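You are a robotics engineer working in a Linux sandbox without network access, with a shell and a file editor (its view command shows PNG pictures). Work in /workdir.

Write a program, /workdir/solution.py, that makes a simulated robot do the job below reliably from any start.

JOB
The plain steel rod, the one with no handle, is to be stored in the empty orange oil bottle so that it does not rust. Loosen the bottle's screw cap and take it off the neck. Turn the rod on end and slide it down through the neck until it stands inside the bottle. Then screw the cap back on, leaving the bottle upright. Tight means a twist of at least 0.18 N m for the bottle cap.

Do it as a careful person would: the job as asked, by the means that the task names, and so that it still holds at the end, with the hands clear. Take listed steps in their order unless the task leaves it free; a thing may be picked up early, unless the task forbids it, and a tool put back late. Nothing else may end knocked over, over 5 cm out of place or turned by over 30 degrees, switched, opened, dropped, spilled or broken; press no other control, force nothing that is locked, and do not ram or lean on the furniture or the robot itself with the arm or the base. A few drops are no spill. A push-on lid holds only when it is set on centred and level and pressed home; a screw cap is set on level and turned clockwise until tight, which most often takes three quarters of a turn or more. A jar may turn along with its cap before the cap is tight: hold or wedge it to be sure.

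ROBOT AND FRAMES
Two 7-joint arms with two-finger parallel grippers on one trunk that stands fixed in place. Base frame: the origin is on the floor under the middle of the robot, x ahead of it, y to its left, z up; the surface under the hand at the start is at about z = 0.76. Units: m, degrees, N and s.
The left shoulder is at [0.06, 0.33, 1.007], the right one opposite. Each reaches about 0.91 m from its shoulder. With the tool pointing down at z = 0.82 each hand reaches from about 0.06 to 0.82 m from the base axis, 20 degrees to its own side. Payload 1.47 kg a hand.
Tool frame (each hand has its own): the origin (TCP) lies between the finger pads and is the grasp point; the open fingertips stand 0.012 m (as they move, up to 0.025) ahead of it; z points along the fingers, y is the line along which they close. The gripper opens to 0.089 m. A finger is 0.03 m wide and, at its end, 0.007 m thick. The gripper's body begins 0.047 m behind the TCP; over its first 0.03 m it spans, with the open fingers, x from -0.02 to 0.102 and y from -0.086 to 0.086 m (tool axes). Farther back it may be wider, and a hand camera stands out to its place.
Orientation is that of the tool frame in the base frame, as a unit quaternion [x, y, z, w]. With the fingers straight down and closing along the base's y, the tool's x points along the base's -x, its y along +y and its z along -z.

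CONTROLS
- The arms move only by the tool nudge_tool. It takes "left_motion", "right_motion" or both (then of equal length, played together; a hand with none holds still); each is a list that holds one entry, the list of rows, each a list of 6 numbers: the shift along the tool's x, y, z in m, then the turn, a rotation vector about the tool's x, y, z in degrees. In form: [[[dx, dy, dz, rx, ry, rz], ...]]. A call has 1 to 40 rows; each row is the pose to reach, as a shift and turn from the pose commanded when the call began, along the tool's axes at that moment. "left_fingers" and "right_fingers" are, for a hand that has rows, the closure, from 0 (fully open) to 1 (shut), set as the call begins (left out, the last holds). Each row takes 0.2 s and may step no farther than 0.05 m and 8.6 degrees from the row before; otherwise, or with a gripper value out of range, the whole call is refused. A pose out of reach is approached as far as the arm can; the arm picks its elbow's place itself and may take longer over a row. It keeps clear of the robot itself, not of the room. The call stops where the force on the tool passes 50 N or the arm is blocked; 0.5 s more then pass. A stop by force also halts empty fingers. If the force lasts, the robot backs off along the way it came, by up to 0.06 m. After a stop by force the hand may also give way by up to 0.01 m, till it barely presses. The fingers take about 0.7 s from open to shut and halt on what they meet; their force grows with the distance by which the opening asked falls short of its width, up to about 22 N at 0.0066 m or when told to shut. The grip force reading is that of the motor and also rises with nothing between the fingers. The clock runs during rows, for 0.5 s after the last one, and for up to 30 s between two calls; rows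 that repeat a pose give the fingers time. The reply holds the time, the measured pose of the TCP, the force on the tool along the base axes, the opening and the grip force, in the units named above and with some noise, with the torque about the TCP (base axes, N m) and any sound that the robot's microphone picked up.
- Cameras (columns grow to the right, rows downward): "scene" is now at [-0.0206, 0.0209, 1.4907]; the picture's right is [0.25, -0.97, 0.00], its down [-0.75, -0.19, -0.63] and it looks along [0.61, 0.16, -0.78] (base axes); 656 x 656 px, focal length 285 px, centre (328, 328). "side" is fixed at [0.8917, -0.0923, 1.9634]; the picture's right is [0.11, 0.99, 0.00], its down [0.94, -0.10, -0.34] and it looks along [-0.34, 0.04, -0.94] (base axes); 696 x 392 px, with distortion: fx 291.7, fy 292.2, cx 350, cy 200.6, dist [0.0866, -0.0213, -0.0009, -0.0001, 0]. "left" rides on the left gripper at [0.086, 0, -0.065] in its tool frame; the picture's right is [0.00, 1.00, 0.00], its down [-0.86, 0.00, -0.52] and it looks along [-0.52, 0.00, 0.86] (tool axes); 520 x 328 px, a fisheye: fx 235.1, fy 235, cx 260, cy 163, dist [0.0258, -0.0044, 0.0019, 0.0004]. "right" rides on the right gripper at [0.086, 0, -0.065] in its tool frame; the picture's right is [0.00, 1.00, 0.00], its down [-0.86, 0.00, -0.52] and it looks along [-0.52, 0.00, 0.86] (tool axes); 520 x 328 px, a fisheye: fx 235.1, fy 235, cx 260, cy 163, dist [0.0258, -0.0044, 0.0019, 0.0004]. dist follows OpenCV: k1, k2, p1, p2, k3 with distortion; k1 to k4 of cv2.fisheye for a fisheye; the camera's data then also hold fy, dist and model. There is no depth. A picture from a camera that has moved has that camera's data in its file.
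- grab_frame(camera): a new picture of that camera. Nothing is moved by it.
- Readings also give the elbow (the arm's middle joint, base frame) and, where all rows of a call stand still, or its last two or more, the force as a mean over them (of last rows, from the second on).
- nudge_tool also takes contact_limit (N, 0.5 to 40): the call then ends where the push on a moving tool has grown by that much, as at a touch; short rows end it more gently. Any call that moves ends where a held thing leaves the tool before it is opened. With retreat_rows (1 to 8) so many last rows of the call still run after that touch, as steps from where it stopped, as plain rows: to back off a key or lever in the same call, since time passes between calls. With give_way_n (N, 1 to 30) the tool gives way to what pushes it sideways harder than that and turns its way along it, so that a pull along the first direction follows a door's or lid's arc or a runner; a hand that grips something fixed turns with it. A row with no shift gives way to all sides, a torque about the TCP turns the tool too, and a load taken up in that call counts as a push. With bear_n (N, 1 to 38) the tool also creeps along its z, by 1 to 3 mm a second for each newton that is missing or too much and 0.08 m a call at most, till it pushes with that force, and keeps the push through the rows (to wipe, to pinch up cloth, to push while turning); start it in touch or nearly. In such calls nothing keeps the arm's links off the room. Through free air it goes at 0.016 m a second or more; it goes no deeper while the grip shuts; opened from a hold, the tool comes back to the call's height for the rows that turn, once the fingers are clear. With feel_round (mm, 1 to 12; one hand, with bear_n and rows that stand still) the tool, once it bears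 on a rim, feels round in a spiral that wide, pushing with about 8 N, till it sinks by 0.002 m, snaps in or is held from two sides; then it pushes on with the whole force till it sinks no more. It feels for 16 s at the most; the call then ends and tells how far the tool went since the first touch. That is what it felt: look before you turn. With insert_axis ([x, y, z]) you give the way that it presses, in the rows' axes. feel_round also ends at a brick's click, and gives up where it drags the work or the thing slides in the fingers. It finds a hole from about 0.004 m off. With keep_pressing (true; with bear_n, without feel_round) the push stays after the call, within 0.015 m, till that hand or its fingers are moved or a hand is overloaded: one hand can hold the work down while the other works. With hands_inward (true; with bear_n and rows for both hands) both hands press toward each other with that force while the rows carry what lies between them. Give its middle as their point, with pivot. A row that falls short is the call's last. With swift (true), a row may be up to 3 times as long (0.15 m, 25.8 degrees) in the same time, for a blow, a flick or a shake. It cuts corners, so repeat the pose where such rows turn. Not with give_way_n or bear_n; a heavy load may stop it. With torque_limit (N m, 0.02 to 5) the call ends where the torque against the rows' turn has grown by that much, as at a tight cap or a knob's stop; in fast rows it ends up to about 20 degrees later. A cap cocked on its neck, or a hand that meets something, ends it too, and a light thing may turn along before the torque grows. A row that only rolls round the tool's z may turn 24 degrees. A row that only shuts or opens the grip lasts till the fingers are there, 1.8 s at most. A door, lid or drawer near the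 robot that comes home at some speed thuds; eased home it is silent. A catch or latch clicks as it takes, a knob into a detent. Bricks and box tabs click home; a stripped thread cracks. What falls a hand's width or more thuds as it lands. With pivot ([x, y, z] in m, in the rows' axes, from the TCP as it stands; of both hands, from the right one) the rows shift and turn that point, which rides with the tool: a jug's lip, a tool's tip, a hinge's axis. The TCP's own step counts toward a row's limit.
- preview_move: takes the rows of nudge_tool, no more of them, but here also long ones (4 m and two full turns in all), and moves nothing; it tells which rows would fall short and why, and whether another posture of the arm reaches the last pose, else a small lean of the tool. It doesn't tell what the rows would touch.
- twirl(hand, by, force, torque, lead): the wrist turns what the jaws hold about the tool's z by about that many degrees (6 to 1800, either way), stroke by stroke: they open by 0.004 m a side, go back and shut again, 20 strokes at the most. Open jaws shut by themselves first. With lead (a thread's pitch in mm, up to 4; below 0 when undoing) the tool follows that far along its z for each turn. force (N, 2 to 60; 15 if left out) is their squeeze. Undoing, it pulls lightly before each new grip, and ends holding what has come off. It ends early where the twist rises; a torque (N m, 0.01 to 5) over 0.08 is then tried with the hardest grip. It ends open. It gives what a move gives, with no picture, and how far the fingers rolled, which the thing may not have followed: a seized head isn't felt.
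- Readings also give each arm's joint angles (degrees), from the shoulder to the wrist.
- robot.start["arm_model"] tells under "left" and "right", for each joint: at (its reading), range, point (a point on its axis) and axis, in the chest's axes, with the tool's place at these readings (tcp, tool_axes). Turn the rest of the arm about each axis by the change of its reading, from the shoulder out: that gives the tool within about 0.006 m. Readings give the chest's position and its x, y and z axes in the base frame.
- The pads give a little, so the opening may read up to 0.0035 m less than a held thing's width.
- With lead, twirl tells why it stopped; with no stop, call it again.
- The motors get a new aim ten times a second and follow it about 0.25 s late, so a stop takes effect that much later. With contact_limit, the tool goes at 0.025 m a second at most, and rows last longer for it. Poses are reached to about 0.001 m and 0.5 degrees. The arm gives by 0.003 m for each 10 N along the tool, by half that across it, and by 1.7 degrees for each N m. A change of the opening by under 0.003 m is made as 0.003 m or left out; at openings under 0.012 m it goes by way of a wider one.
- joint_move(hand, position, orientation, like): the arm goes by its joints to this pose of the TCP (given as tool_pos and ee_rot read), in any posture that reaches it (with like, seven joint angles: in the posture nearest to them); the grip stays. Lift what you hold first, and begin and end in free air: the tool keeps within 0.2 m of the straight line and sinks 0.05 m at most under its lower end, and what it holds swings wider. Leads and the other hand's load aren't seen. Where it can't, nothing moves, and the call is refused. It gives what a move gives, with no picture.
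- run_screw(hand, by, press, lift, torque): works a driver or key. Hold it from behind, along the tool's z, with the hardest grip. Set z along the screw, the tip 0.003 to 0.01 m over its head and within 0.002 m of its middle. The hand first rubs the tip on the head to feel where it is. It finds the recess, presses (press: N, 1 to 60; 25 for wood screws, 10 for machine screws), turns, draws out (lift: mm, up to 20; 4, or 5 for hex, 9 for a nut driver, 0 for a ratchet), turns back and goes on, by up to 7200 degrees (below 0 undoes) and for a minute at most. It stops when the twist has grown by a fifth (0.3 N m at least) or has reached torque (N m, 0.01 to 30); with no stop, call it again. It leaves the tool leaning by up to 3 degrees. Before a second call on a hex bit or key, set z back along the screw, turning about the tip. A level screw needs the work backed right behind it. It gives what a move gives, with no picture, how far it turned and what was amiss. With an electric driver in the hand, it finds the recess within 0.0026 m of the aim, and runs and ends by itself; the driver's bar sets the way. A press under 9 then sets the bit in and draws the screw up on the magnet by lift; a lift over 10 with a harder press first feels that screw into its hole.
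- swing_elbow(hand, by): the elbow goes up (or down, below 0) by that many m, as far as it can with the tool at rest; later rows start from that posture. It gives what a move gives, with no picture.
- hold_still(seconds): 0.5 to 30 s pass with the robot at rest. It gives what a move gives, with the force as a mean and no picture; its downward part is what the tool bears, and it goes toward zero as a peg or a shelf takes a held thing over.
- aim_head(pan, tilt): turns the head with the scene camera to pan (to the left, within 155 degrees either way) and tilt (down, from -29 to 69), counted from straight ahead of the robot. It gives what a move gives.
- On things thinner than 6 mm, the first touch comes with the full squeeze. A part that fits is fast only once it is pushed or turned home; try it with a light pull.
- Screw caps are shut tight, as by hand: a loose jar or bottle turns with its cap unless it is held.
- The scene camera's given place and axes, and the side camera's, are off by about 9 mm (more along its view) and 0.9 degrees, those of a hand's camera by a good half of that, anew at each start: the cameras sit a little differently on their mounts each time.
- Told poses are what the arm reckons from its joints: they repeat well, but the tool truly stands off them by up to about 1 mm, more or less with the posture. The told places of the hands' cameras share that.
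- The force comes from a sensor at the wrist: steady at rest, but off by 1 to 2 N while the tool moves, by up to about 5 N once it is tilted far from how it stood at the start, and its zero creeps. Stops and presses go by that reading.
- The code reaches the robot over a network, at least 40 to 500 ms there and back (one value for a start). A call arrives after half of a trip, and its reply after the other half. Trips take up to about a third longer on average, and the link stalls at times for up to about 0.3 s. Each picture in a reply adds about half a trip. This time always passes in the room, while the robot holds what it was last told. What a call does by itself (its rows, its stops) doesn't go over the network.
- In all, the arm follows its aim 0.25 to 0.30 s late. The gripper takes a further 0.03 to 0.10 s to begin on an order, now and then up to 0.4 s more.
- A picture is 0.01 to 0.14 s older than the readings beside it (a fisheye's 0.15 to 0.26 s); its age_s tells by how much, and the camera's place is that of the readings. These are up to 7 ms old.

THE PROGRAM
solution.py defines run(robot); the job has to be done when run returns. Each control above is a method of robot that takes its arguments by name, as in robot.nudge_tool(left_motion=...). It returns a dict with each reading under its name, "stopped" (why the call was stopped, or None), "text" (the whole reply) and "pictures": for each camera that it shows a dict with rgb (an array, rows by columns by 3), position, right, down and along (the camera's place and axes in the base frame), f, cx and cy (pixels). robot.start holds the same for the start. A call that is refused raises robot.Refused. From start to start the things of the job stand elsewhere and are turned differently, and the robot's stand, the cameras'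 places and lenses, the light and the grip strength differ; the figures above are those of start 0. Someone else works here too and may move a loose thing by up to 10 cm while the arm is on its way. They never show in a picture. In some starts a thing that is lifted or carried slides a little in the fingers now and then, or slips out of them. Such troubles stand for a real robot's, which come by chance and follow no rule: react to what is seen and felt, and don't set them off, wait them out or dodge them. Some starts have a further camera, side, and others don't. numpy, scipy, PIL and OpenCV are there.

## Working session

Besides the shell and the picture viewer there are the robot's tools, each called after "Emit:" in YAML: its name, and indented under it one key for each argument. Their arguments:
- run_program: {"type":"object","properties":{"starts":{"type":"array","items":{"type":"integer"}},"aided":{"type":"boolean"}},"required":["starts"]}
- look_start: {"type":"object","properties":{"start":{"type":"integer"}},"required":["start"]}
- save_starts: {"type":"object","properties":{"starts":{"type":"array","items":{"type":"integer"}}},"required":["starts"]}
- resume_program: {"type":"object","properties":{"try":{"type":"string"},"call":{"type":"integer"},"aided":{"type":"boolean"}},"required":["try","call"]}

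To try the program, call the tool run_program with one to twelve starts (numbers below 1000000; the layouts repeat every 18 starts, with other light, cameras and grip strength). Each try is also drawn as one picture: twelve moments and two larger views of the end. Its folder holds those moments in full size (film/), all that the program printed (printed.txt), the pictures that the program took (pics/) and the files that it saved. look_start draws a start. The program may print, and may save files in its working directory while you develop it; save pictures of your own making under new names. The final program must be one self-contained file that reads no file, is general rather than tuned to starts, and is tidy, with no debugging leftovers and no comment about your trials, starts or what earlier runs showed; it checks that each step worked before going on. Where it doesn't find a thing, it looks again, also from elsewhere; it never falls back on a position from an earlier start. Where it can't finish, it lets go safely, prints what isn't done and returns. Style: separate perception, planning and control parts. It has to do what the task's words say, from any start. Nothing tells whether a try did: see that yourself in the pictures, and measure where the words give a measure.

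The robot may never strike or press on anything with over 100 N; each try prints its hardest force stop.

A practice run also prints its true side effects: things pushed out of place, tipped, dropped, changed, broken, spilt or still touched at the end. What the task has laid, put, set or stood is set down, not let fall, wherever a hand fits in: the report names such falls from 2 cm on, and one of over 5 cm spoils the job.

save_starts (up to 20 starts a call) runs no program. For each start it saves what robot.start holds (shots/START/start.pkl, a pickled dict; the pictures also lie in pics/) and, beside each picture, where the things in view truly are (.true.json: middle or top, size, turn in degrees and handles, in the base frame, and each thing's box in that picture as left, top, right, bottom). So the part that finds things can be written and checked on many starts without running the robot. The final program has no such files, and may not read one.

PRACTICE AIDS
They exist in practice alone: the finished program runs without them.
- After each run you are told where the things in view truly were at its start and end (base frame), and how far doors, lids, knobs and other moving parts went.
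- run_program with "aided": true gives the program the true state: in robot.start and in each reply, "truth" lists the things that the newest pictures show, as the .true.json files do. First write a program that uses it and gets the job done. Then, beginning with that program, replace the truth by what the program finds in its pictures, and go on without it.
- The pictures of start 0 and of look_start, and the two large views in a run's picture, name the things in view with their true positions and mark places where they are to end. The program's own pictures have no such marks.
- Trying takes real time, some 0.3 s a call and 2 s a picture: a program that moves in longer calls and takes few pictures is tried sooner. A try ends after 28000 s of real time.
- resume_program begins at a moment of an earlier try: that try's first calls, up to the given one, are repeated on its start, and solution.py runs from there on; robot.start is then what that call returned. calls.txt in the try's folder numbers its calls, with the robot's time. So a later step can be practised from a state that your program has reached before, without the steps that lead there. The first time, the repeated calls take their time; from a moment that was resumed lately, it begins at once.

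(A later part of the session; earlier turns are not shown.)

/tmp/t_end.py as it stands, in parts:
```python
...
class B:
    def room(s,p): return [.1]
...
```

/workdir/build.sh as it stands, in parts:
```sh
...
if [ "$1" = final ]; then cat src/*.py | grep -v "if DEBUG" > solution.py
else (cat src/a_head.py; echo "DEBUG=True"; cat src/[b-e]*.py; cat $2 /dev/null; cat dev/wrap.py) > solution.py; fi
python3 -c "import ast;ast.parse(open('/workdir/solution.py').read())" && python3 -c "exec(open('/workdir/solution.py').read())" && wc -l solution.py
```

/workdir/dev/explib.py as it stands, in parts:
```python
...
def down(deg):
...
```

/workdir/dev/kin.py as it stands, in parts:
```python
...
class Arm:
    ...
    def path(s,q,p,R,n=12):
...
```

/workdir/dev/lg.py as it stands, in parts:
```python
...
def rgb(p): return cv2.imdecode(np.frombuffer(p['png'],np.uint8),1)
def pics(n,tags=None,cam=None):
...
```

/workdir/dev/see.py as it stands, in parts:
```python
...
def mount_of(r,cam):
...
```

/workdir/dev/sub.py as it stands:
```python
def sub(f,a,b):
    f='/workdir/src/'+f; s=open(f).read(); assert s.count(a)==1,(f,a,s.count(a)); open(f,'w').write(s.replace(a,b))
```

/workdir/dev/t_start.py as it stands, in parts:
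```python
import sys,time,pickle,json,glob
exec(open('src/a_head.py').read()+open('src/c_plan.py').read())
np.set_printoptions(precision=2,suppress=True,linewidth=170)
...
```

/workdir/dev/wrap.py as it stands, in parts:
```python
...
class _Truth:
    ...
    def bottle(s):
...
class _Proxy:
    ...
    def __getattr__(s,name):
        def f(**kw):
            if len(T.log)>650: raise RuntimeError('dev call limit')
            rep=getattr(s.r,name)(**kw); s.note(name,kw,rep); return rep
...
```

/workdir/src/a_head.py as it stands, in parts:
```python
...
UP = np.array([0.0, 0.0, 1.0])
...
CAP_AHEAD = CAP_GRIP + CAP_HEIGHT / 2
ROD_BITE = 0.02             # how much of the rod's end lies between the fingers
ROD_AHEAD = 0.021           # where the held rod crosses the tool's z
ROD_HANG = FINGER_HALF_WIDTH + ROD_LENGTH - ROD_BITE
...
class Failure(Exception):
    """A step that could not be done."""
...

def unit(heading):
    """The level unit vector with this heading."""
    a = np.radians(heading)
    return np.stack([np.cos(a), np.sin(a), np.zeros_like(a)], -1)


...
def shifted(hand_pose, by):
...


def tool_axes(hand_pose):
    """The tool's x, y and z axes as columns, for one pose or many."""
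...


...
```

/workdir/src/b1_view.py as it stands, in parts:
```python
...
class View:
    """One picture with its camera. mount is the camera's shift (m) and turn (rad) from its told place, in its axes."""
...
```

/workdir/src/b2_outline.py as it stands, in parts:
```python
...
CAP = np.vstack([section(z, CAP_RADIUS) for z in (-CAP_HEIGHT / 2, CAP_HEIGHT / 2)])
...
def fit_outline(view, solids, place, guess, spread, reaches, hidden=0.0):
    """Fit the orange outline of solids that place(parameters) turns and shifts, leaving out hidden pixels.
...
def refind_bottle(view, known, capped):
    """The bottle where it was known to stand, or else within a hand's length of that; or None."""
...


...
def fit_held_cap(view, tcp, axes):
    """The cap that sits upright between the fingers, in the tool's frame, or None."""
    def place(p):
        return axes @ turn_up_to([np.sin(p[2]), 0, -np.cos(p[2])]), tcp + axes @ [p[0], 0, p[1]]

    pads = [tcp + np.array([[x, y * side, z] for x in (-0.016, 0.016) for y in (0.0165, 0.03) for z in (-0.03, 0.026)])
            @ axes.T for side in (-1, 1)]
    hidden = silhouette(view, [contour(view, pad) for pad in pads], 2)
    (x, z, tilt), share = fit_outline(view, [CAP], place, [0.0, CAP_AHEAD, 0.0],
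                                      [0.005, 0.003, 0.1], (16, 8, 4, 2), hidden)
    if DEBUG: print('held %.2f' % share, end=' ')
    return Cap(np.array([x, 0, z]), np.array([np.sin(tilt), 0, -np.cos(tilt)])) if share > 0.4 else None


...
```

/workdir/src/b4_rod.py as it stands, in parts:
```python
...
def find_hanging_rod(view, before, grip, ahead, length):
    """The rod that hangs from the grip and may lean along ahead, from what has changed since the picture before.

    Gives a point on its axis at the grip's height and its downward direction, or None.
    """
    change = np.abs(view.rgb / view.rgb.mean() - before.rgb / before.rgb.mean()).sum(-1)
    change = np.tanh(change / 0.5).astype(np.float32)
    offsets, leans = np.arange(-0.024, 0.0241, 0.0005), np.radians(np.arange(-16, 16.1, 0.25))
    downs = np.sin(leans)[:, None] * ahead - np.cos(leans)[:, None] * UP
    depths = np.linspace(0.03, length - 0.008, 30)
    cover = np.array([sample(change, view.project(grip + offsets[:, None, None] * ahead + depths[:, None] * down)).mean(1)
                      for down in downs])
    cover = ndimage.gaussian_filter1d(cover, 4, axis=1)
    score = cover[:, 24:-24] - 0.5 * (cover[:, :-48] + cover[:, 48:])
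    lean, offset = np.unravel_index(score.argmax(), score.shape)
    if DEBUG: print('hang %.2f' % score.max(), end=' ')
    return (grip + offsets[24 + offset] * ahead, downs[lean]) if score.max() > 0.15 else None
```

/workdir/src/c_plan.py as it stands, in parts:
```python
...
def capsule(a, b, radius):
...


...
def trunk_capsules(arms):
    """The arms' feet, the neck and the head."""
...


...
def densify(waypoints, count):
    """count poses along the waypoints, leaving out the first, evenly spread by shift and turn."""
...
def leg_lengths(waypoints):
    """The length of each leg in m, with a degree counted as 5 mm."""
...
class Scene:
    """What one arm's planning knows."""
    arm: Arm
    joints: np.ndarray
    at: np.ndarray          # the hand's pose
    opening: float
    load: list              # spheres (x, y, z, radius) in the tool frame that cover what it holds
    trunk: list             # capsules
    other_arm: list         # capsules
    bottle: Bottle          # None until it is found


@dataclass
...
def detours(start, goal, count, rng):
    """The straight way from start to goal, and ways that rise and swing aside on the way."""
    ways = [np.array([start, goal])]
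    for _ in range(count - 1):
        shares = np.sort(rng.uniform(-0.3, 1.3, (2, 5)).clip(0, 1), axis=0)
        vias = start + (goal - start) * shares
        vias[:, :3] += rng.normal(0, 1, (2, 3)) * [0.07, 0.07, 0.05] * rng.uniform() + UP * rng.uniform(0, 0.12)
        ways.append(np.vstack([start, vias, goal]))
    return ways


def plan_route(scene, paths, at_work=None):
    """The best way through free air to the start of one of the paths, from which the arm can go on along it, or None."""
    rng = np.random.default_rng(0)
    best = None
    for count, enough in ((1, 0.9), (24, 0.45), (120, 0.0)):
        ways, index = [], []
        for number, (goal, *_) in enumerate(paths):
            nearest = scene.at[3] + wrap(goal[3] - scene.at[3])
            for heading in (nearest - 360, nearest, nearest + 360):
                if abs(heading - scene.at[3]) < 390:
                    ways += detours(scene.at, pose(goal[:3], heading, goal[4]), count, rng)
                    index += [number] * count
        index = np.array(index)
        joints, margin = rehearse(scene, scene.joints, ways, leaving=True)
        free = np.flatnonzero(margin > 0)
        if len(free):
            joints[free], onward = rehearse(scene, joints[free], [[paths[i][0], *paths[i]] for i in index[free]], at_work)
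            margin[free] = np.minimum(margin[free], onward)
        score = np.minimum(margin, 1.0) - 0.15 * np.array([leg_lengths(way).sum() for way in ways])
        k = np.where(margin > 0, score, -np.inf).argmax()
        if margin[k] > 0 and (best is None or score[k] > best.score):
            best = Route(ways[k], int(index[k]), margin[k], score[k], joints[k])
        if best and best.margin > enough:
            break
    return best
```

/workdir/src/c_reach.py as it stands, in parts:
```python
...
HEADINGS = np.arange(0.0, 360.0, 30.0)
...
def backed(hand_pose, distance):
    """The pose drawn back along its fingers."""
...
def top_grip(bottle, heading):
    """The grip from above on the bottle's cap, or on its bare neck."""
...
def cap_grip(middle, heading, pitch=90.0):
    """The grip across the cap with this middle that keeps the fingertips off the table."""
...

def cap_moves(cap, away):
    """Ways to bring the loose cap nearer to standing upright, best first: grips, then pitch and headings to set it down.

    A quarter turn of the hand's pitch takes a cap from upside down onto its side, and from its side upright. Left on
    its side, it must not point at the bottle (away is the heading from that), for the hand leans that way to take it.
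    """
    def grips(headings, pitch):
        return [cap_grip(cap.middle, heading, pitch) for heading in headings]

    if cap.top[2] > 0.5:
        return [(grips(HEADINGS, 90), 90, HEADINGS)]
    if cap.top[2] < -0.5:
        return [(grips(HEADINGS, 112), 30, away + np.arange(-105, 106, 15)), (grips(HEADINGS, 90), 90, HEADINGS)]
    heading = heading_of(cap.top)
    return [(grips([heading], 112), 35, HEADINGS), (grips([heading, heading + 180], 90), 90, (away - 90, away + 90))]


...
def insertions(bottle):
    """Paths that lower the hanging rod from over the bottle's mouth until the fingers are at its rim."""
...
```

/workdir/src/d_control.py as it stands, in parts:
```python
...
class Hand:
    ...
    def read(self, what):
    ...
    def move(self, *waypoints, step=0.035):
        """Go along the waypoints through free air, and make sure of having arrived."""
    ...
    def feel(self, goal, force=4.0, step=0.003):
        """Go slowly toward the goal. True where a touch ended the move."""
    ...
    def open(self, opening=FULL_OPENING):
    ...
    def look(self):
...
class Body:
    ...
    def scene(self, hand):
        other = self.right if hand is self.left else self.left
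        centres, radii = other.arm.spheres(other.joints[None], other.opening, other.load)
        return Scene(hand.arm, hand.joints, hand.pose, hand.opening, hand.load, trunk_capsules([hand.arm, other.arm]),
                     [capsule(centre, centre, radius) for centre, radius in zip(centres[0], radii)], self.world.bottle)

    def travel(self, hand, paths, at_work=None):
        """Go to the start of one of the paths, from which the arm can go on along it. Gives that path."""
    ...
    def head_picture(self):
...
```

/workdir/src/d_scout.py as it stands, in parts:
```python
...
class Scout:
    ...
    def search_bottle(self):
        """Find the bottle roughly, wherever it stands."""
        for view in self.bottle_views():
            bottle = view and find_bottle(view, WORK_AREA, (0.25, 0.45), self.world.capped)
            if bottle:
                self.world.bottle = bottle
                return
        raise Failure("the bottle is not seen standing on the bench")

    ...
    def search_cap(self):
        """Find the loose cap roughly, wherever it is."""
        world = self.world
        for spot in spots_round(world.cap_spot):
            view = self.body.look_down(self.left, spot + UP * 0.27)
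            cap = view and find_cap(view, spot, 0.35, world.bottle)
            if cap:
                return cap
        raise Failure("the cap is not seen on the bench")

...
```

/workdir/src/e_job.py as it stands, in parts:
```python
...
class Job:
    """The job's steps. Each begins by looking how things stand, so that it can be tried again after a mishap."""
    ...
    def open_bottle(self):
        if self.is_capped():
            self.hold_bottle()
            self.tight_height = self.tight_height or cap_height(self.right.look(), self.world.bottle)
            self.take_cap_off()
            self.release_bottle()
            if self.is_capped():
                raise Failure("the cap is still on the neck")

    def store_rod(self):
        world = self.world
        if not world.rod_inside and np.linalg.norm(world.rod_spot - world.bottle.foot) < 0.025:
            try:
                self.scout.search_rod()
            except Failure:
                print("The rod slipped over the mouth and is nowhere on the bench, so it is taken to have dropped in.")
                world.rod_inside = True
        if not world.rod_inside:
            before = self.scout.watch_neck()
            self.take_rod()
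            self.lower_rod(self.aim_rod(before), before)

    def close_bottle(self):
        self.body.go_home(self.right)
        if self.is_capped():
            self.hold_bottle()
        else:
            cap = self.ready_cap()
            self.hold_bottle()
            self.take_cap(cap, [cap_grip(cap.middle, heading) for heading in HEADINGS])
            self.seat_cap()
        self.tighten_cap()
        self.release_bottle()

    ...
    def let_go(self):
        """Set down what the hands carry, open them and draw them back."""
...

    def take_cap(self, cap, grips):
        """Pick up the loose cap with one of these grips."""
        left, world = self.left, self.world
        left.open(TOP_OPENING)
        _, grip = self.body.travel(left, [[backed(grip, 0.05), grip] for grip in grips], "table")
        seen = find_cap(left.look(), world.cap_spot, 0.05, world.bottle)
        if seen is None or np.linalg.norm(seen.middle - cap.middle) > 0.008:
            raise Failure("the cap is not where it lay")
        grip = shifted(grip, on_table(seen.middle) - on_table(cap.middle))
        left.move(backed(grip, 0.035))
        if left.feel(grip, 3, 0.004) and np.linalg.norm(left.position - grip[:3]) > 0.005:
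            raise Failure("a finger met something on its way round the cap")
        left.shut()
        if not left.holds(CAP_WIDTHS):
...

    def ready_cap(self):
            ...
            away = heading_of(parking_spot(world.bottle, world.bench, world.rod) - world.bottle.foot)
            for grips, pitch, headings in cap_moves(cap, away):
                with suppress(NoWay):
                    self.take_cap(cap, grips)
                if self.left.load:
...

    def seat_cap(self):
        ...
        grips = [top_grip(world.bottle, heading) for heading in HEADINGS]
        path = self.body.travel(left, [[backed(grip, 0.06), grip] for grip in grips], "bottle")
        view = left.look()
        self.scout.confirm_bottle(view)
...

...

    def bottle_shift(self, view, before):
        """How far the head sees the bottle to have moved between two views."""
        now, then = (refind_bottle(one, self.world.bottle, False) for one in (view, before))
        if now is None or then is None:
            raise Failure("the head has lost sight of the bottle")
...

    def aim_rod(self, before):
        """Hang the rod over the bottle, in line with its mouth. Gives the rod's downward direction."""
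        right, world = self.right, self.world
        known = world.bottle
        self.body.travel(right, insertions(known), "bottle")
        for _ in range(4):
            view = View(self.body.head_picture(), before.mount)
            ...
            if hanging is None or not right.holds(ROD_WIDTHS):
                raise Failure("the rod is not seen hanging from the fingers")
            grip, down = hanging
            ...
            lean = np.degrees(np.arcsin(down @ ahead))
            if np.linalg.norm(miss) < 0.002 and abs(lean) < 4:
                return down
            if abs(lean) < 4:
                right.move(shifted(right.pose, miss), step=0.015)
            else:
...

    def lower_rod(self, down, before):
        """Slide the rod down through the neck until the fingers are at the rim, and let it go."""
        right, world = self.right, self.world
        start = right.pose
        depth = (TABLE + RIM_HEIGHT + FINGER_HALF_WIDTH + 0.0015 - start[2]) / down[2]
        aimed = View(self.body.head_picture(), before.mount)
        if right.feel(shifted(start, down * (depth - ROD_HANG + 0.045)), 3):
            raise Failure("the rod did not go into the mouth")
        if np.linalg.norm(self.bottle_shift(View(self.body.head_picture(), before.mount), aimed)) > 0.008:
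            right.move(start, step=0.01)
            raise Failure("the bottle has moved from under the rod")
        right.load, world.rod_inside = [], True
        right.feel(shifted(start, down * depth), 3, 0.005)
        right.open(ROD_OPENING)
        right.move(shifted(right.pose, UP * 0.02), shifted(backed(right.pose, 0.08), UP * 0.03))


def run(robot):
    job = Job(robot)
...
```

View /workdir/v/a.png

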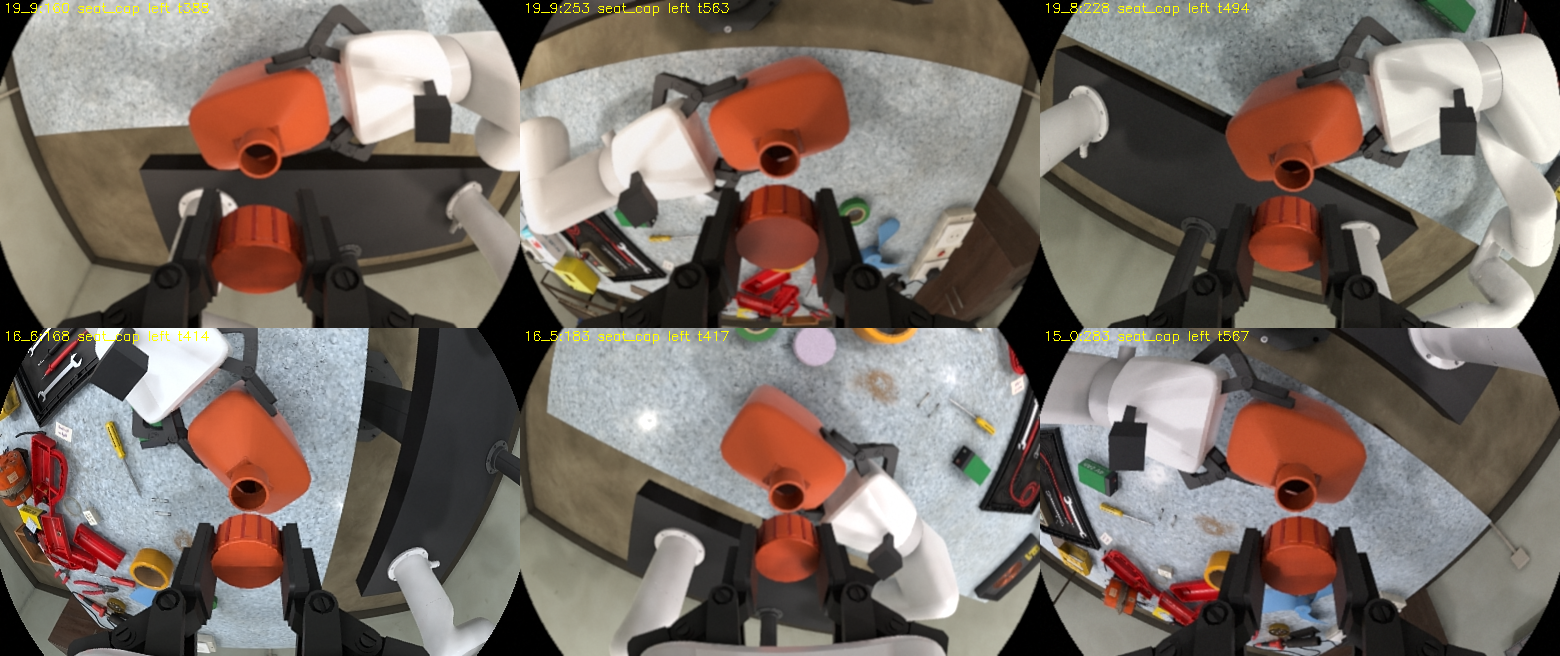

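```bash
cd /workdir && python3 - <<'E'
import sys; sys.path.insert(0,'dev')
from sub import sub
sub('b2_outline.py','''    (x, z, tilt), share = fit_outline(view, [CAP], place, [0.0, CAP_AHEAD, 0.0],
                                      [0.005, 0.003, 0.1], (16, 8, 4, 2), hidden)
''','''    fits = [fit_outline(view, [CAP], place, [0.0, ahead, 0.0], [0.005, 0.003, 0.1], (16, 8, 4, 2), hidden)
            for ahead in (CAP_AHEAD, CAP_AHEAD - 0.008, CAP_AHEAD - 0.016, CAP_AHEAD + 0.006)]
    (x, z, tilt), share = next((fit for fit in fits if fit[1] > 0.7), max(fits, key=lambda fit: fit[1]))
''')
sub('b4_rod.py','''    change = np.abs(view.rgb / view.rgb.mean() - before.rgb / before.rgb.mean()).sum(-1)
    change = np.tanh(change / 0.5).astype(np.float32)
''','''    change = np.log((view.rgb + 30) / (before.rgb + 30))
    change = np.tanh(np.abs(change - ndimage.median_filter(change, (1, 25, 1))).mean(-1) / 0.3)
''')
sub('b4_rod.py','if score.max() > 0.15 else','if score.max() > 0.2 else')
sub('c_plan.py','''    bottle: Bottle          # None until it is found
''','''    bottle: Bottle          # None until it is found
    bench: Bench            # None until it is mapped
''')
sub('c_plan.py','''    """The straight way from start to goal, and ways that rise and swing aside on the way."""
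    ways = [np.array([start, goal])]
    for _ in range(count - 1):
''','''    """Ways from start to goal: straight; up, across and down; and some that rise and swing aside on the way."""
    top = max(start[2], goal[2])
    ways = [np.array([start, goal]), np.array([start, *(shifted(end, UP * (top - end[2])) for end in (start, goal)), goal])]
    for _ in range(count - 2):
''')
sub('c_plan.py','''def plan_route(''','''def burden(scene, way):
    """What a way costs: its length, and more where it carries a thing near the bench's edge or over other things."""
    length = leg_lengths(way).sum()
    if not scene.load:
        return 0.15 * length
    poses = densify(way, 12)
    carried = poses[:, :3] + tool_axes(poses) @ np.mean(scene.load, 0)[:3]
    return length * (0.3 + (1 - scene.bench.room(carried) / 0.12).clip(0).mean())


def plan_route(''')
sub('c_plan.py','''    best = None
    for count, enough in ((1, 0.9), (24, 0.45), (120, 0.0)):''','''    best, ample = None, 0.6 if scene.load else 1.0
    for count, enough in ((2, 0.9 * ample), (24, 0.45 * ample), (120, 0.0)):''')
sub('c_plan.py','''np.minimum(margin, 1.0) - 0.15 * np.array([leg_lengths(way).sum() for way in ways])''','''np.minimum(margin, ample) - [burden(scene, way) for way in ways]''')
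sub('d_control.py','''        return Scene(hand.arm, hand.joints, hand.pose, hand.opening, hand.load, trunk_capsules([hand.arm, other.arm]),
                     [capsule(centre, centre, radius) for centre, radius in zip(centres[0], radii)], self.world.bottle)
''','''        other_arm = [capsule(centre, centre, radius) for centre, radius in zip(centres[0], radii)]
        return Scene(hand.arm, hand.joints, hand.pose, hand.opening, hand.load,
                     trunk_capsules([hand.arm, other.arm]), other_arm, self.world.bottle, self.world.bench)
''')
sub('c_reach.py','''def cap_moves(''','''def cap_carries(cap, bottle):
    """Paths that take the upright cap, lift it straight up and carry it across to over the bottle."""
    paths = []
    for heading in HEADINGS:
        grip, over = cap_grip(cap.middle, heading), backed(top_grip(bottle, heading), CAP_HOVER)
        paths.append([backed(grip, 0.05), grip, backed(grip, over[2] - grip[2]), over])
    return paths


def cap_moves(''')
sub('c_reach.py','''        return [cap_grip(cap.middle, heading, pitch) for heading in headings]
''','''        return [[backed(cap_grip(cap.middle, heading, pitch), back) for back in (0.05, 0.0)] for heading in headings]
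''')
sub('c_reach.py','best first: grips, then pitch and headings to set it down.','best first: paths to it, pitch and headings to set it down.')
sub('a_head.py','''ROD_BITE =''','''CAP_HOVER = 0.06            # from so far over its seat, the hand's camera sees past the held cap to the mouth
ROD_BITE =''')
sub('e_job.py','''            self.take_cap(cap, [cap_grip(cap.middle, heading) for heading in HEADINGS])
''','''            try:
                self.take_cap(cap, cap_carries(cap, self.world.bottle))
            except NoWay:
                self.take_cap(cap, [path[:2] for path in cap_carries(cap, self.world.bottle)])
''')
sub('e_job.py','''    def take_cap(self, cap, grips):
        """Pick up the loose cap with one of these grips."""''','''    def take_cap(self, cap, paths):
        """Pick up the loose cap along one of these paths, whose second pose is the grip."""''')
sub('e_job.py','''        _, grip = self.body.travel(left, [[backed(grip, 0.05), grip] for grip in grips], "table")
        seen = find_cap''','''        grip = self.body.travel(left, paths, "table")[1]
        seen = find_cap''')
sub('e_job.py','''            for grips, pitch, headings in cap_moves(cap, away):
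                with suppress(NoWay):
                    self.take_cap(cap, grips)''','''            for paths, pitch, headings in cap_moves(cap, away):
                with suppress(NoWay):
                    self.take_cap(cap, paths)''')
sub('e_job.py','''[[backed(grip, 0.06), grip] for grip in grips], "bottle")
        view = left.look()''','''[[backed(grip, CAP_HOVER), grip] for grip in grips], "bottle")
        view = left.look()''')
sub('e_job.py','''            self.lower_rod(self.aim_rod(before), before)
''','''            self.body.travel(self.right, insertions(world.bottle), "bottle")
            known = world.bottle
            if not any(self.lower_rod(self.aim_rod(known, before), before) for _ in range(3)):
                raise Failure("the rod did not go into the mouth")
''')
sub('e_job.py','''    def bottle_shift(self, view, before):
        """How far the head sees the bottle to have moved between two views."""
        now, then = (refind_bottle(one, self.world.bottle, False) for one in (view, before))
''','''    def bottle_shift(self, view, before):
        """How far the head sees the bottle to have moved between two views."""
        now, then = (refind_bottle(one, self.world.bottle, False) for one in (view, before))
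''')
sub('e_job.py','''    def aim_rod(self, before):
        """Hang the rod over the bottle, in line with its mouth. Gives the rod's downward direction."""
        right, world = self.right, self.world
        known = world.bottle
        self.body.travel(right, insertions(known), "bottle")
        for _ in range(4):''','''    def aim_rod(self, known, before):
        """Bring the hanging rod in line with the mouth of the bottle, as known before. Gives its downward direction."""
        right, world = self.right, self.world
        for _ in range(7):''')
sub('e_job.py','''np.linalg.norm(miss) < 0.002 and abs(lean) < 4:''','''np.linalg.norm(miss) < 0.0025 and abs(lean) < 4:''')
sub('e_job.py','''right.move(shifted(right.pose, miss), step=0.015)''','''right.move(shifted(right.pose, 0.8 * miss), step=0.015)''')
sub('e_job.py','''        """Slide the rod down through the neck until the fingers are at the rim, and let it go."""''','''        """Slide the rod down through the neck until the fingers are at the rim, and let it go.

        Gives False, with the rod back where it hung, if it does not find the mouth.
        """''')
sub('e_job.py','''        if right.feel(shifted(start, down * (depth - ROD_HANG + 0.045)), 3):
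            raise Failure("the rod did not go into the mouth")
        if np.linalg.norm(self.bottle_shift(View(self.body.head_picture(), before.mount), aimed)) > 0.008:
            right.move(start, step=0.01)
            raise Failure("the bottle has moved from under the rod")
''','''        if (right.feel(shifted(start, down * (depth - ROD_HANG + 0.045)), 3)
                or np.linalg.norm(self.bottle_shift(View(self.body.head_picture(), before.mount), aimed)) > 0.008):
            right.move(start, step=0.01)
            return False
''')
sub('e_job.py','''shifted(backed(right.pose, 0.08), UP * 0.03))
''','''shifted(backed(right.pose, 0.08), UP * 0.03))
        return True
''')
sub('a_head.py','''def unit(''','''class NotFound(Failure):
    """A thing that a search of the whole bench did not find."""


def unit(''')
for w in ('bottle is not seen standing','rod is not seen','cap is not seen'): sub('d_scout.py','raise Failure("the '+w,'raise NotFound("the '+w)
sub('e_job.py','''            except Failure:
                print("The rod slipped''','''            except NotFound:
                print("The rod slipped''')
s=open('src/e_job.py').read(); s=s[:s.index('def run(robot)')]+'''def persevere(robot, job, name, step, tries):
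    """Do a step, letting go and beginning it anew after each mishap. Gives whether it was done."""
    searches = 2
    while tries and searches:
        try:
            step()
            return True
        except (Failure, robot.Refused) as trouble:
            print(f"While trying to {name}: {trouble}.")
            tries, searches = tries - 1, searches - isinstance(trouble, NotFound)
        try:
            job.let_go()
        except (Failure, robot.Refused) as trouble:
            print(f"While letting go: {trouble}.")
    return False


def run(robot):
    job = Job(robot)
    steps = [("find the things", job.scout.survey, 2), ("take the cap off", job.open_bottle, 6),
             ("put the rod in", job.store_rod, 10), ("screw the cap back on", job.close_bottle, 10),
             ("put the bottle back as it stood", job.put_bottle_back, 3), ("clear the hands", job.body.clear_hands, 2)]
    for number, step in enumerate(steps):
        if not persevere(robot, job, *step):
            print("Not done:", "; ".join(name for name, _, _ in steps[number:]))
            return
    print("The rod is in the bottle, and the cap is tight.")
'''
open('src/e_job.py','w').write(s)
E
sed -i 's/T.log)>650/T.log)>900/; s/if not _DEPTH\[0\] and not(name==.plan_route. and out and out.margin>.45)/if not _DEPTH[0] and not(name=="plan_route" and out and out.margin>.45 and not a[0].load)/; s/return .margin %.2f len %.2f.%(out.margin,leg_lengths(out.waypoints).sum())/return "margin %.2f len %.2f %s"%(out.margin,leg_lengths(out.waypoints).sum(),out.waypoints.round(2).tolist())/' dev/wrap.py; ./build.sh dev
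cat > /tmp/d.py <<'E'
import sys; sys.path.insert(0,'/workdir/dev')
import see
from see import *
see.DEBUG=True
for r,i in (('19_9',160),('19_9',253),('19_8',228),('16_6',168)):
    e,p=pics(r,[str(i)],['left'])[0]; ax=Rotation.from_quat(e['left_ee_rot']).as_matrix()
    print(fit_held_cap(View(p,mount_of(r,'left')),np.array(e['left_tool_pos']),ax),(np.array(e['truth']['bottle cap']['centre'])-e['left_tool_pos'])@ax)
E
python3 /tmp/d.py
```

```text
1795 solution.py
[167, 257, 302, 353, 92, 161, 166, 290, 278, 370] 0.8936781609195402 0.0004363131268639909
held 1.00 Cap(middle=array([-0.0026,  0.    ,  0.0024]), top=array([ 0.0681,  0.    , -0.9977])) [-0.0006  0.0003  0.0008]
held 0.79 Cap(middle=array([-0.0015,  0.    ,  0.0145]), top=array([ 0.0362,  0.    , -0.9993])) [-0.0005  0.0002  0.0124]
[168, 219, 293, 339, 96, 167, 166, 256, 245, 434] 0.931598825010491 0.0003619562589350916
held 1.00 Cap(middle=array([0.0007, 0.    , 0.017 ]), top=array([-0.0064,  0.    , -1.    ])) [-0.0005 -0.0009  0.0176]
[159, 314, 329, 285, 125, 149, 156, 398, 343, 394] 0.969079939668175 0.00024790112500010903
held 0.86 Cap(middle=array([-0.0001,  0.    ,  0.0187]), top=array([ 0.01  ,  0.    , -0.9999])) [0.0002 0.     0.0175]
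```

Emit:
run_program:
  starts: [11,12,13,14,15,16,17]
  aided: true

```text
start 11: the program ran to its end; ended at 450 s after 213 calls; force stops 0; side effects: none; picture: runs/020_start11/film.png
truly, at the start (base frame, m): oil bottle middle [0.327, 0.056, 0.865], turned -111.0 degrees; steel rod middle [0.329, -0.165, 0.765], turned 46.0 degrees; tool stand middle [0.956, -0.199, 0.786], turned 90.0 degrees; bottle cap middle [0.327, 0.056, 0.964], turned -111.0 degrees
truly, at the end (base frame, m): oil bottle middle [0.327, 0.056, 0.865], turned -111.0 degrees; steel rod middle [0.327, 0.055, 0.85], turned -132.0 degrees; tool stand middle [0.956, -0.199, 0.786], turned 90.0 degrees; insulating tape middle [0.555, 0.42, 0.769], turned 90.0 degrees; spirit pad tin middle [0.562, 0.335, 0.769], turned 90.0 degrees; bottle cap middle [0.327, 0.056, 0.964], turned 9.0 degrees; tape roll middle [0.66, 0.285, 0.783], turned 90.0 degrees; red meter lead middle [0.67, -0.335, 0.773]; black meter lead middle [0.649, -0.266, 0.773]
truly, parts that move: carton flap turns from 0 (shut) to 150 (open) degrees: -0 at the start, -0 to -0 on the way, -0 at the end
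The rod is in the bottle, and the cap is tight.

start 12: the program ran to its end; ended at 444 s after 213 calls; force stops 0; side effects: none; picture: runs/020_start12/film.png
truly, at the start (base frame, m): oil bottle middle [0.321, 0.054, 0.865], turned -3.0 degrees; steel rod middle [0.368, -0.26, 0.765], turned 117.0 degrees; tool stand middle [1.052, -0.339, 0.786], turned 102.0 degrees; bottle cap middle [0.321, 0.054, 0.964], turned -3.0 degrees; green battery middle [0.58, -0.148, 0.775], turned 95.0 degrees; spirit pad tin middle [0.562, 0.235, 0.769], turned 90.0 degrees; insulating tape middle [0.555, 0.32, 0.769], turned 90.0 degrees
truly, at the end (base frame, m): oil bottle middle [0.322, 0.055, 0.865], turned -3.0 degrees; steel rod middle [0.31, 0.06, 0.85], turned -14.0 degrees; tool stand middle [1.052, -0.339, 0.786], turned 102.0 degrees; insulating tape middle [0.555, 0.32, 0.769], turned 90.0 degrees; bottle cap middle [0.322, 0.055, 0.964], turned -8.0 degrees; spirit pad tin middle [0.562, 0.235, 0.769], turned 90.0 degrees; black meter lead middle [0.649, -0.366, 0.773]; red meter lead middle [0.67, -0.435, 0.773]; fan rotor middle [0.696, 0.406, 0.777], turned 155.0 degrees
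truly, parts that move: iron mains switch turns from -12 (shut) to 12 (open) degrees: -12 at the start, -12 to -12 on the way, -12 at the end; meter power key slides from 0 (shut) to 2 (open) mm: -0 at the start, -0 to -0 on the way, -0 at the end
The rod is in the bottle, and the cap is tight.

start 13: the program ran to its end; ended at 398 s after 179 calls; force stops 0; side effects: none; picture: runs/020_start13/film.png
truly, at the start (base frame, m): oil bottle middle [0.279, 0.142, 0.865], turned 115.0 degrees; steel rod middle [0.291, -0.201, 0.765], turned -109.0 degrees; tool stand middle [0.906, -0.249, 0.786], turned 90.0 degrees; bottle cap middle [0.279, 0.142, 0.964], turned 115.0 degrees; green battery middle [0.53, -0.099, 0.775], turned 95.0 degrees; glass fuse middle [0.55, 0.058, 0.763], turned 175.0 degrees; yellow screwdriver middle [0.6, -0.024, 0.767], turned 102.0 degrees; glass fuse middle [0.55, 0.088, 0.763], turned 175.0 degrees; spirit pad tin middle [0.512, 0.285, 0.769], turned 90.0 degrees
truly, at the end (base frame, m): oil bottle middle [0.281, 0.143, 0.865], turned 114.0 degrees; steel rod middle [0.278, 0.156, 0.85], turned -85.0 degrees; tool stand middle [0.906, -0.249, 0.786], turned 90.0 degrees; bottle cap middle [0.281, 0.143, 0.964], turned 134.0 degrees; insulating tape middle [0.505, 0.37, 0.769], turned 90.0 degrees; spirit pad tin middle [0.512, 0.285, 0.769], turned 90.0 degrees; black meter lead middle [0.599, -0.316, 0.773]; red meter lead middle [0.62, -0.385, 0.773]; fan rotor middle [0.646, 0.456, 0.777], turned 155.0 degrees; tape roll middle [0.61, 0.235, 0.783], turned 90.0 degrees; black meter plug middle [0.704, -0.354, 0.807], turned -72.0 degrees; red meter plug middle [0.712, -0.379, 0.807], turned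 -72.0 degrees
truly, parts that move: iron mains switch turns from -12 (shut) to 12 (open) degrees: -12 at the start, -12 to -12 on the way, -12 at the end; carton flap turns from 0 (shut) to 150 (open) degrees: -0 at the start, -0 to -0 on the way, -0 at the end; meter power key slides from 0 (shut) to 2 (open) mm: -0 at the start, -0 to -0 on the way, -0 at the end
The rod is in the bottle, and the cap is tight.

start 14: the program ran to its end; ended at 450 s after 211 calls; force stops 0; side effects: none; picture: runs/020_start14/film.png
truly, at the start (base frame, m): oil bottle middle [0.386, 0.162, 0.865], turned 29.0 degrees; steel rod middle [0.353, -0.244, 0.765], turned 118.0 degrees; tool stand middle [0.986, -0.289, 0.786], turned 123.0 degrees; bottle cap middle [0.386, 0.162, 0.964], turned 29.0 degrees; green battery middle [0.53, -0.149, 0.775], turned 95.0 degrees
truly, at the end (base frame, m): oil bottle middle [0.386, 0.161, 0.865], turned 27.0 degrees; steel rod middle [0.398, 0.165, 0.85], turned -166.0 degrees; tool stand middle [0.986, -0.289, 0.786], turned 123.0 degrees; bottle cap middle [0.386, 0.161, 0.964], turned 23.0 degrees; insulating tape middle [0.505, 0.32, 0.769], turned 90.0 degrees; black meter lead middle [0.599, -0.366, 0.773]; spirit pad tin middle [0.512, 0.235, 0.769], turned 90.0 degrees; red meter lead middle [0.62, -0.435, 0.773]; fan rotor middle [0.646, 0.406, 0.777], turned 155.0 degrees; black meter plug middle [0.704, -0.404, 0.807], turned -72.0 degrees; red meter plug middle [0.712, -0.429, 0.807], turned -72.0 degrees; green battery middle [0.53, -0.149, 0.775], turned 95.0 degrees; tape roll middle [0.61, 0.185, 0.783], turned 90.0 degrees
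truly, parts that move: iron mains switch turns from -12 (shut) to 12 (open) degrees: -12 at the start, -12 to -12 on the way, -12 at the end; meter power key slides from 0 (shut) to 2 (open) mm: -0 at the start, -0 to -0 on the way, -0 at the end
The rod is in the bottle, and the cap is tight.

start 15: the program ran to its end; ended at 780 s after 338 calls; force stops 0; side effects: none; picture: runs/020_start15/film.png
truly, at the start (base frame, m): oil bottle middle [0.389, 0.027, 0.865], turned -93.0 degrees; steel rod middle [0.441, -0.189, 0.765], turned 100.0 degrees; tool stand middle [1.007, -0.299, 0.786], turned 90.0 degrees; bottle cap middle [0.389, 0.027, 0.964], turned -93.0 degrees; green battery middle [0.63, -0.148, 0.775], turned 95.0 degrees
truly, at the end (base frame, m): oil bottle middle [0.389, 0.029, 0.865], turned -95.0 degrees; steel rod middle [0.387, 0.03, 0.832], turned 70.0 degrees; tool stand middle [1.007, -0.299, 0.786], turned 90.0 degrees; insulating tape middle [0.605, 0.32, 0.769], turned 90.0 degrees; bottle cap middle [0.389, 0.029, 0.964], turned -12.0 degrees; spirit pad tin middle [0.612, 0.235, 0.769], turned 90.0 degrees
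truly, parts that move: iron mains switch turns from -12 (shut) to 12 (open) degrees: -12 at the start, -12 to -12 on the way, -12 at the end; meter power key slides from 0 (shut) to 2 (open) mm: -0 at the start, -0 to -0 on the way, -0 at the end
While trying to put the rod in: a finger met something on its way round the rod.
While trying to put the rod in: what the right hand held has slipped out.
While trying to put the rod in: what the right hand held has slipped out.
While trying to screw the cap back on: the cap sits askew in the fingers.
The rod is in the bottle, and the cap is tight.

start 16: the program ran to its end; ended at 436 s after 186 calls; force stops 0; side effects: none; picture: runs/020_start16/film.png
truly, at the start (base frame, m): oil bottle middle [0.37, 0.11, 0.865], turned -89.0 degrees; steel rod middle [0.352, -0.161, 0.765], turned 151.0 degrees; tool stand middle [0.906, -0.299, 0.786], turned 90.0 degrees; bottle cap middle [0.37, 0.11, 0.964], turned -89.0 degrees; spirit pad tin middle [0.512, 0.235, 0.769], turned 90.0 degrees; insulating tape middle [0.505, 0.32, 0.769], turned 90.0 degrees; green battery middle [0.53, -0.149, 0.775], turned 95.0 degrees; tape roll middle [0.61, 0.185, 0.783], turned 90.0 degrees; glass fuse middle [0.55, 0.008, 0.763], turned 175.0 degrees; yellow screwdriver middle [0.6, -0.074, 0.767], turned 102.0 degrees; glass fuse middle [0.55, 0.038, 0.763], turned 175.0 degrees
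truly, at the end (base frame, m): oil bottle middle [0.37, 0.109, 0.865], turned -89.0 degrees; steel rod middle [0.366, 0.098, 0.85], turned 79.0 degrees; tool stand middle [0.906, -0.299, 0.786], turned 90.0 degrees; bottle cap middle [0.37, 0.109, 0.964], turned -45.0 degrees; insulating tape middle [0.505, 0.32, 0.769], turned 90.0 degrees; black meter lead middle [0.599, -0.366, 0.773]; spirit pad tin middle [0.512, 0.235, 0.769], turned 90.0 degrees; red meter lead middle [0.62, -0.435, 0.773]; fan rotor middle [0.646, 0.406, 0.777], turned 155.0 degrees; black meter plug middle [0.704, -0.404, 0.807], turned -72.0 degrees; red meter plug middle [0.712, -0.429, 0.807], turned -72.0 degrees; green battery middle [0.53, -0.149, 0.775], turned 95.0 degrees; tape roll middle [0.61, 0.185, 0.783], turned 90.0 degrees
truly, parts that move: iron mains switch turns from -12 (shut) to 12 (open) degrees: -12 at the start, -12 to -12 on the way, -12 at the end; meter power key slides from 0 (shut) to 2 (open) mm: -0 at the start, -0 to -0 on the way, -0 at the end
The rod is in the bottle, and the cap is tight.

start 17: the program ran to its end; ended at 818 s after 355 calls; force stops 0; side effects: none; picture: runs/020_start17/film.png
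truly, at the start (base frame, m): oil bottle middle [0.33, 0.198, 0.865], turned -111.0 degrees; steel rod middle [0.4, -0.206, 0.765], turned 61.0 degrees; tool stand middle [0.956, -0.249, 0.786], turned 90.0 degrees; bottle cap middle [0.33, 0.198, 0.964], turned -111.0 degrees; green battery middle [0.58, -0.099, 0.775], turned 95.0 degrees; spirit pad tin middle [0.562, 0.285, 0.769], turned 90.0 degrees; insulating tape middle [0.555, 0.37, 0.769], turned 90.0 degrees; yellow screwdriver middle [0.65, -0.024, 0.767], turned 102.0 degrees
truly, at the end (base frame, m): oil bottle middle [0.332, 0.197, 0.865], turned -111.0 degrees; steel rod middle [0.339, 0.208, 0.85], turned -135.0 degrees; tool stand middle [0.956, -0.249, 0.786], turned 90.0 degrees; bottle cap middle [0.332, 0.197, 0.964], turned 134.0 degrees; insulating tape middle [0.555, 0.37, 0.769], turned 90.0 degrees; spirit pad tin middle [0.562, 0.285, 0.769], turned 90.0 degrees; black meter lead middle [0.649, -0.316, 0.773]; red meter lead middle [0.67, -0.385, 0.773]; fan rotor middle [0.696, 0.456, 0.777], turned 155.0 degrees
truly, parts that move: iron mains switch turns from -12 (shut) to 12 (open) degrees: -12 at the start, -12 to -12 on the way, -12 at the end; carton flap turns from 0 (shut) to 150 (open) degrees: -0 at the start, -0 to -0 on the way, -0 at the end
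While trying to put the rod in: what the right hand held has slipped out.
While trying to put the rod in: what the right hand held has slipped out.
While trying to put the rod in: what the right hand held has slipped out.
While trying to put the rod in: what the right hand held has slipped out.
The rod is in the bottle, and the cap is tight.
```

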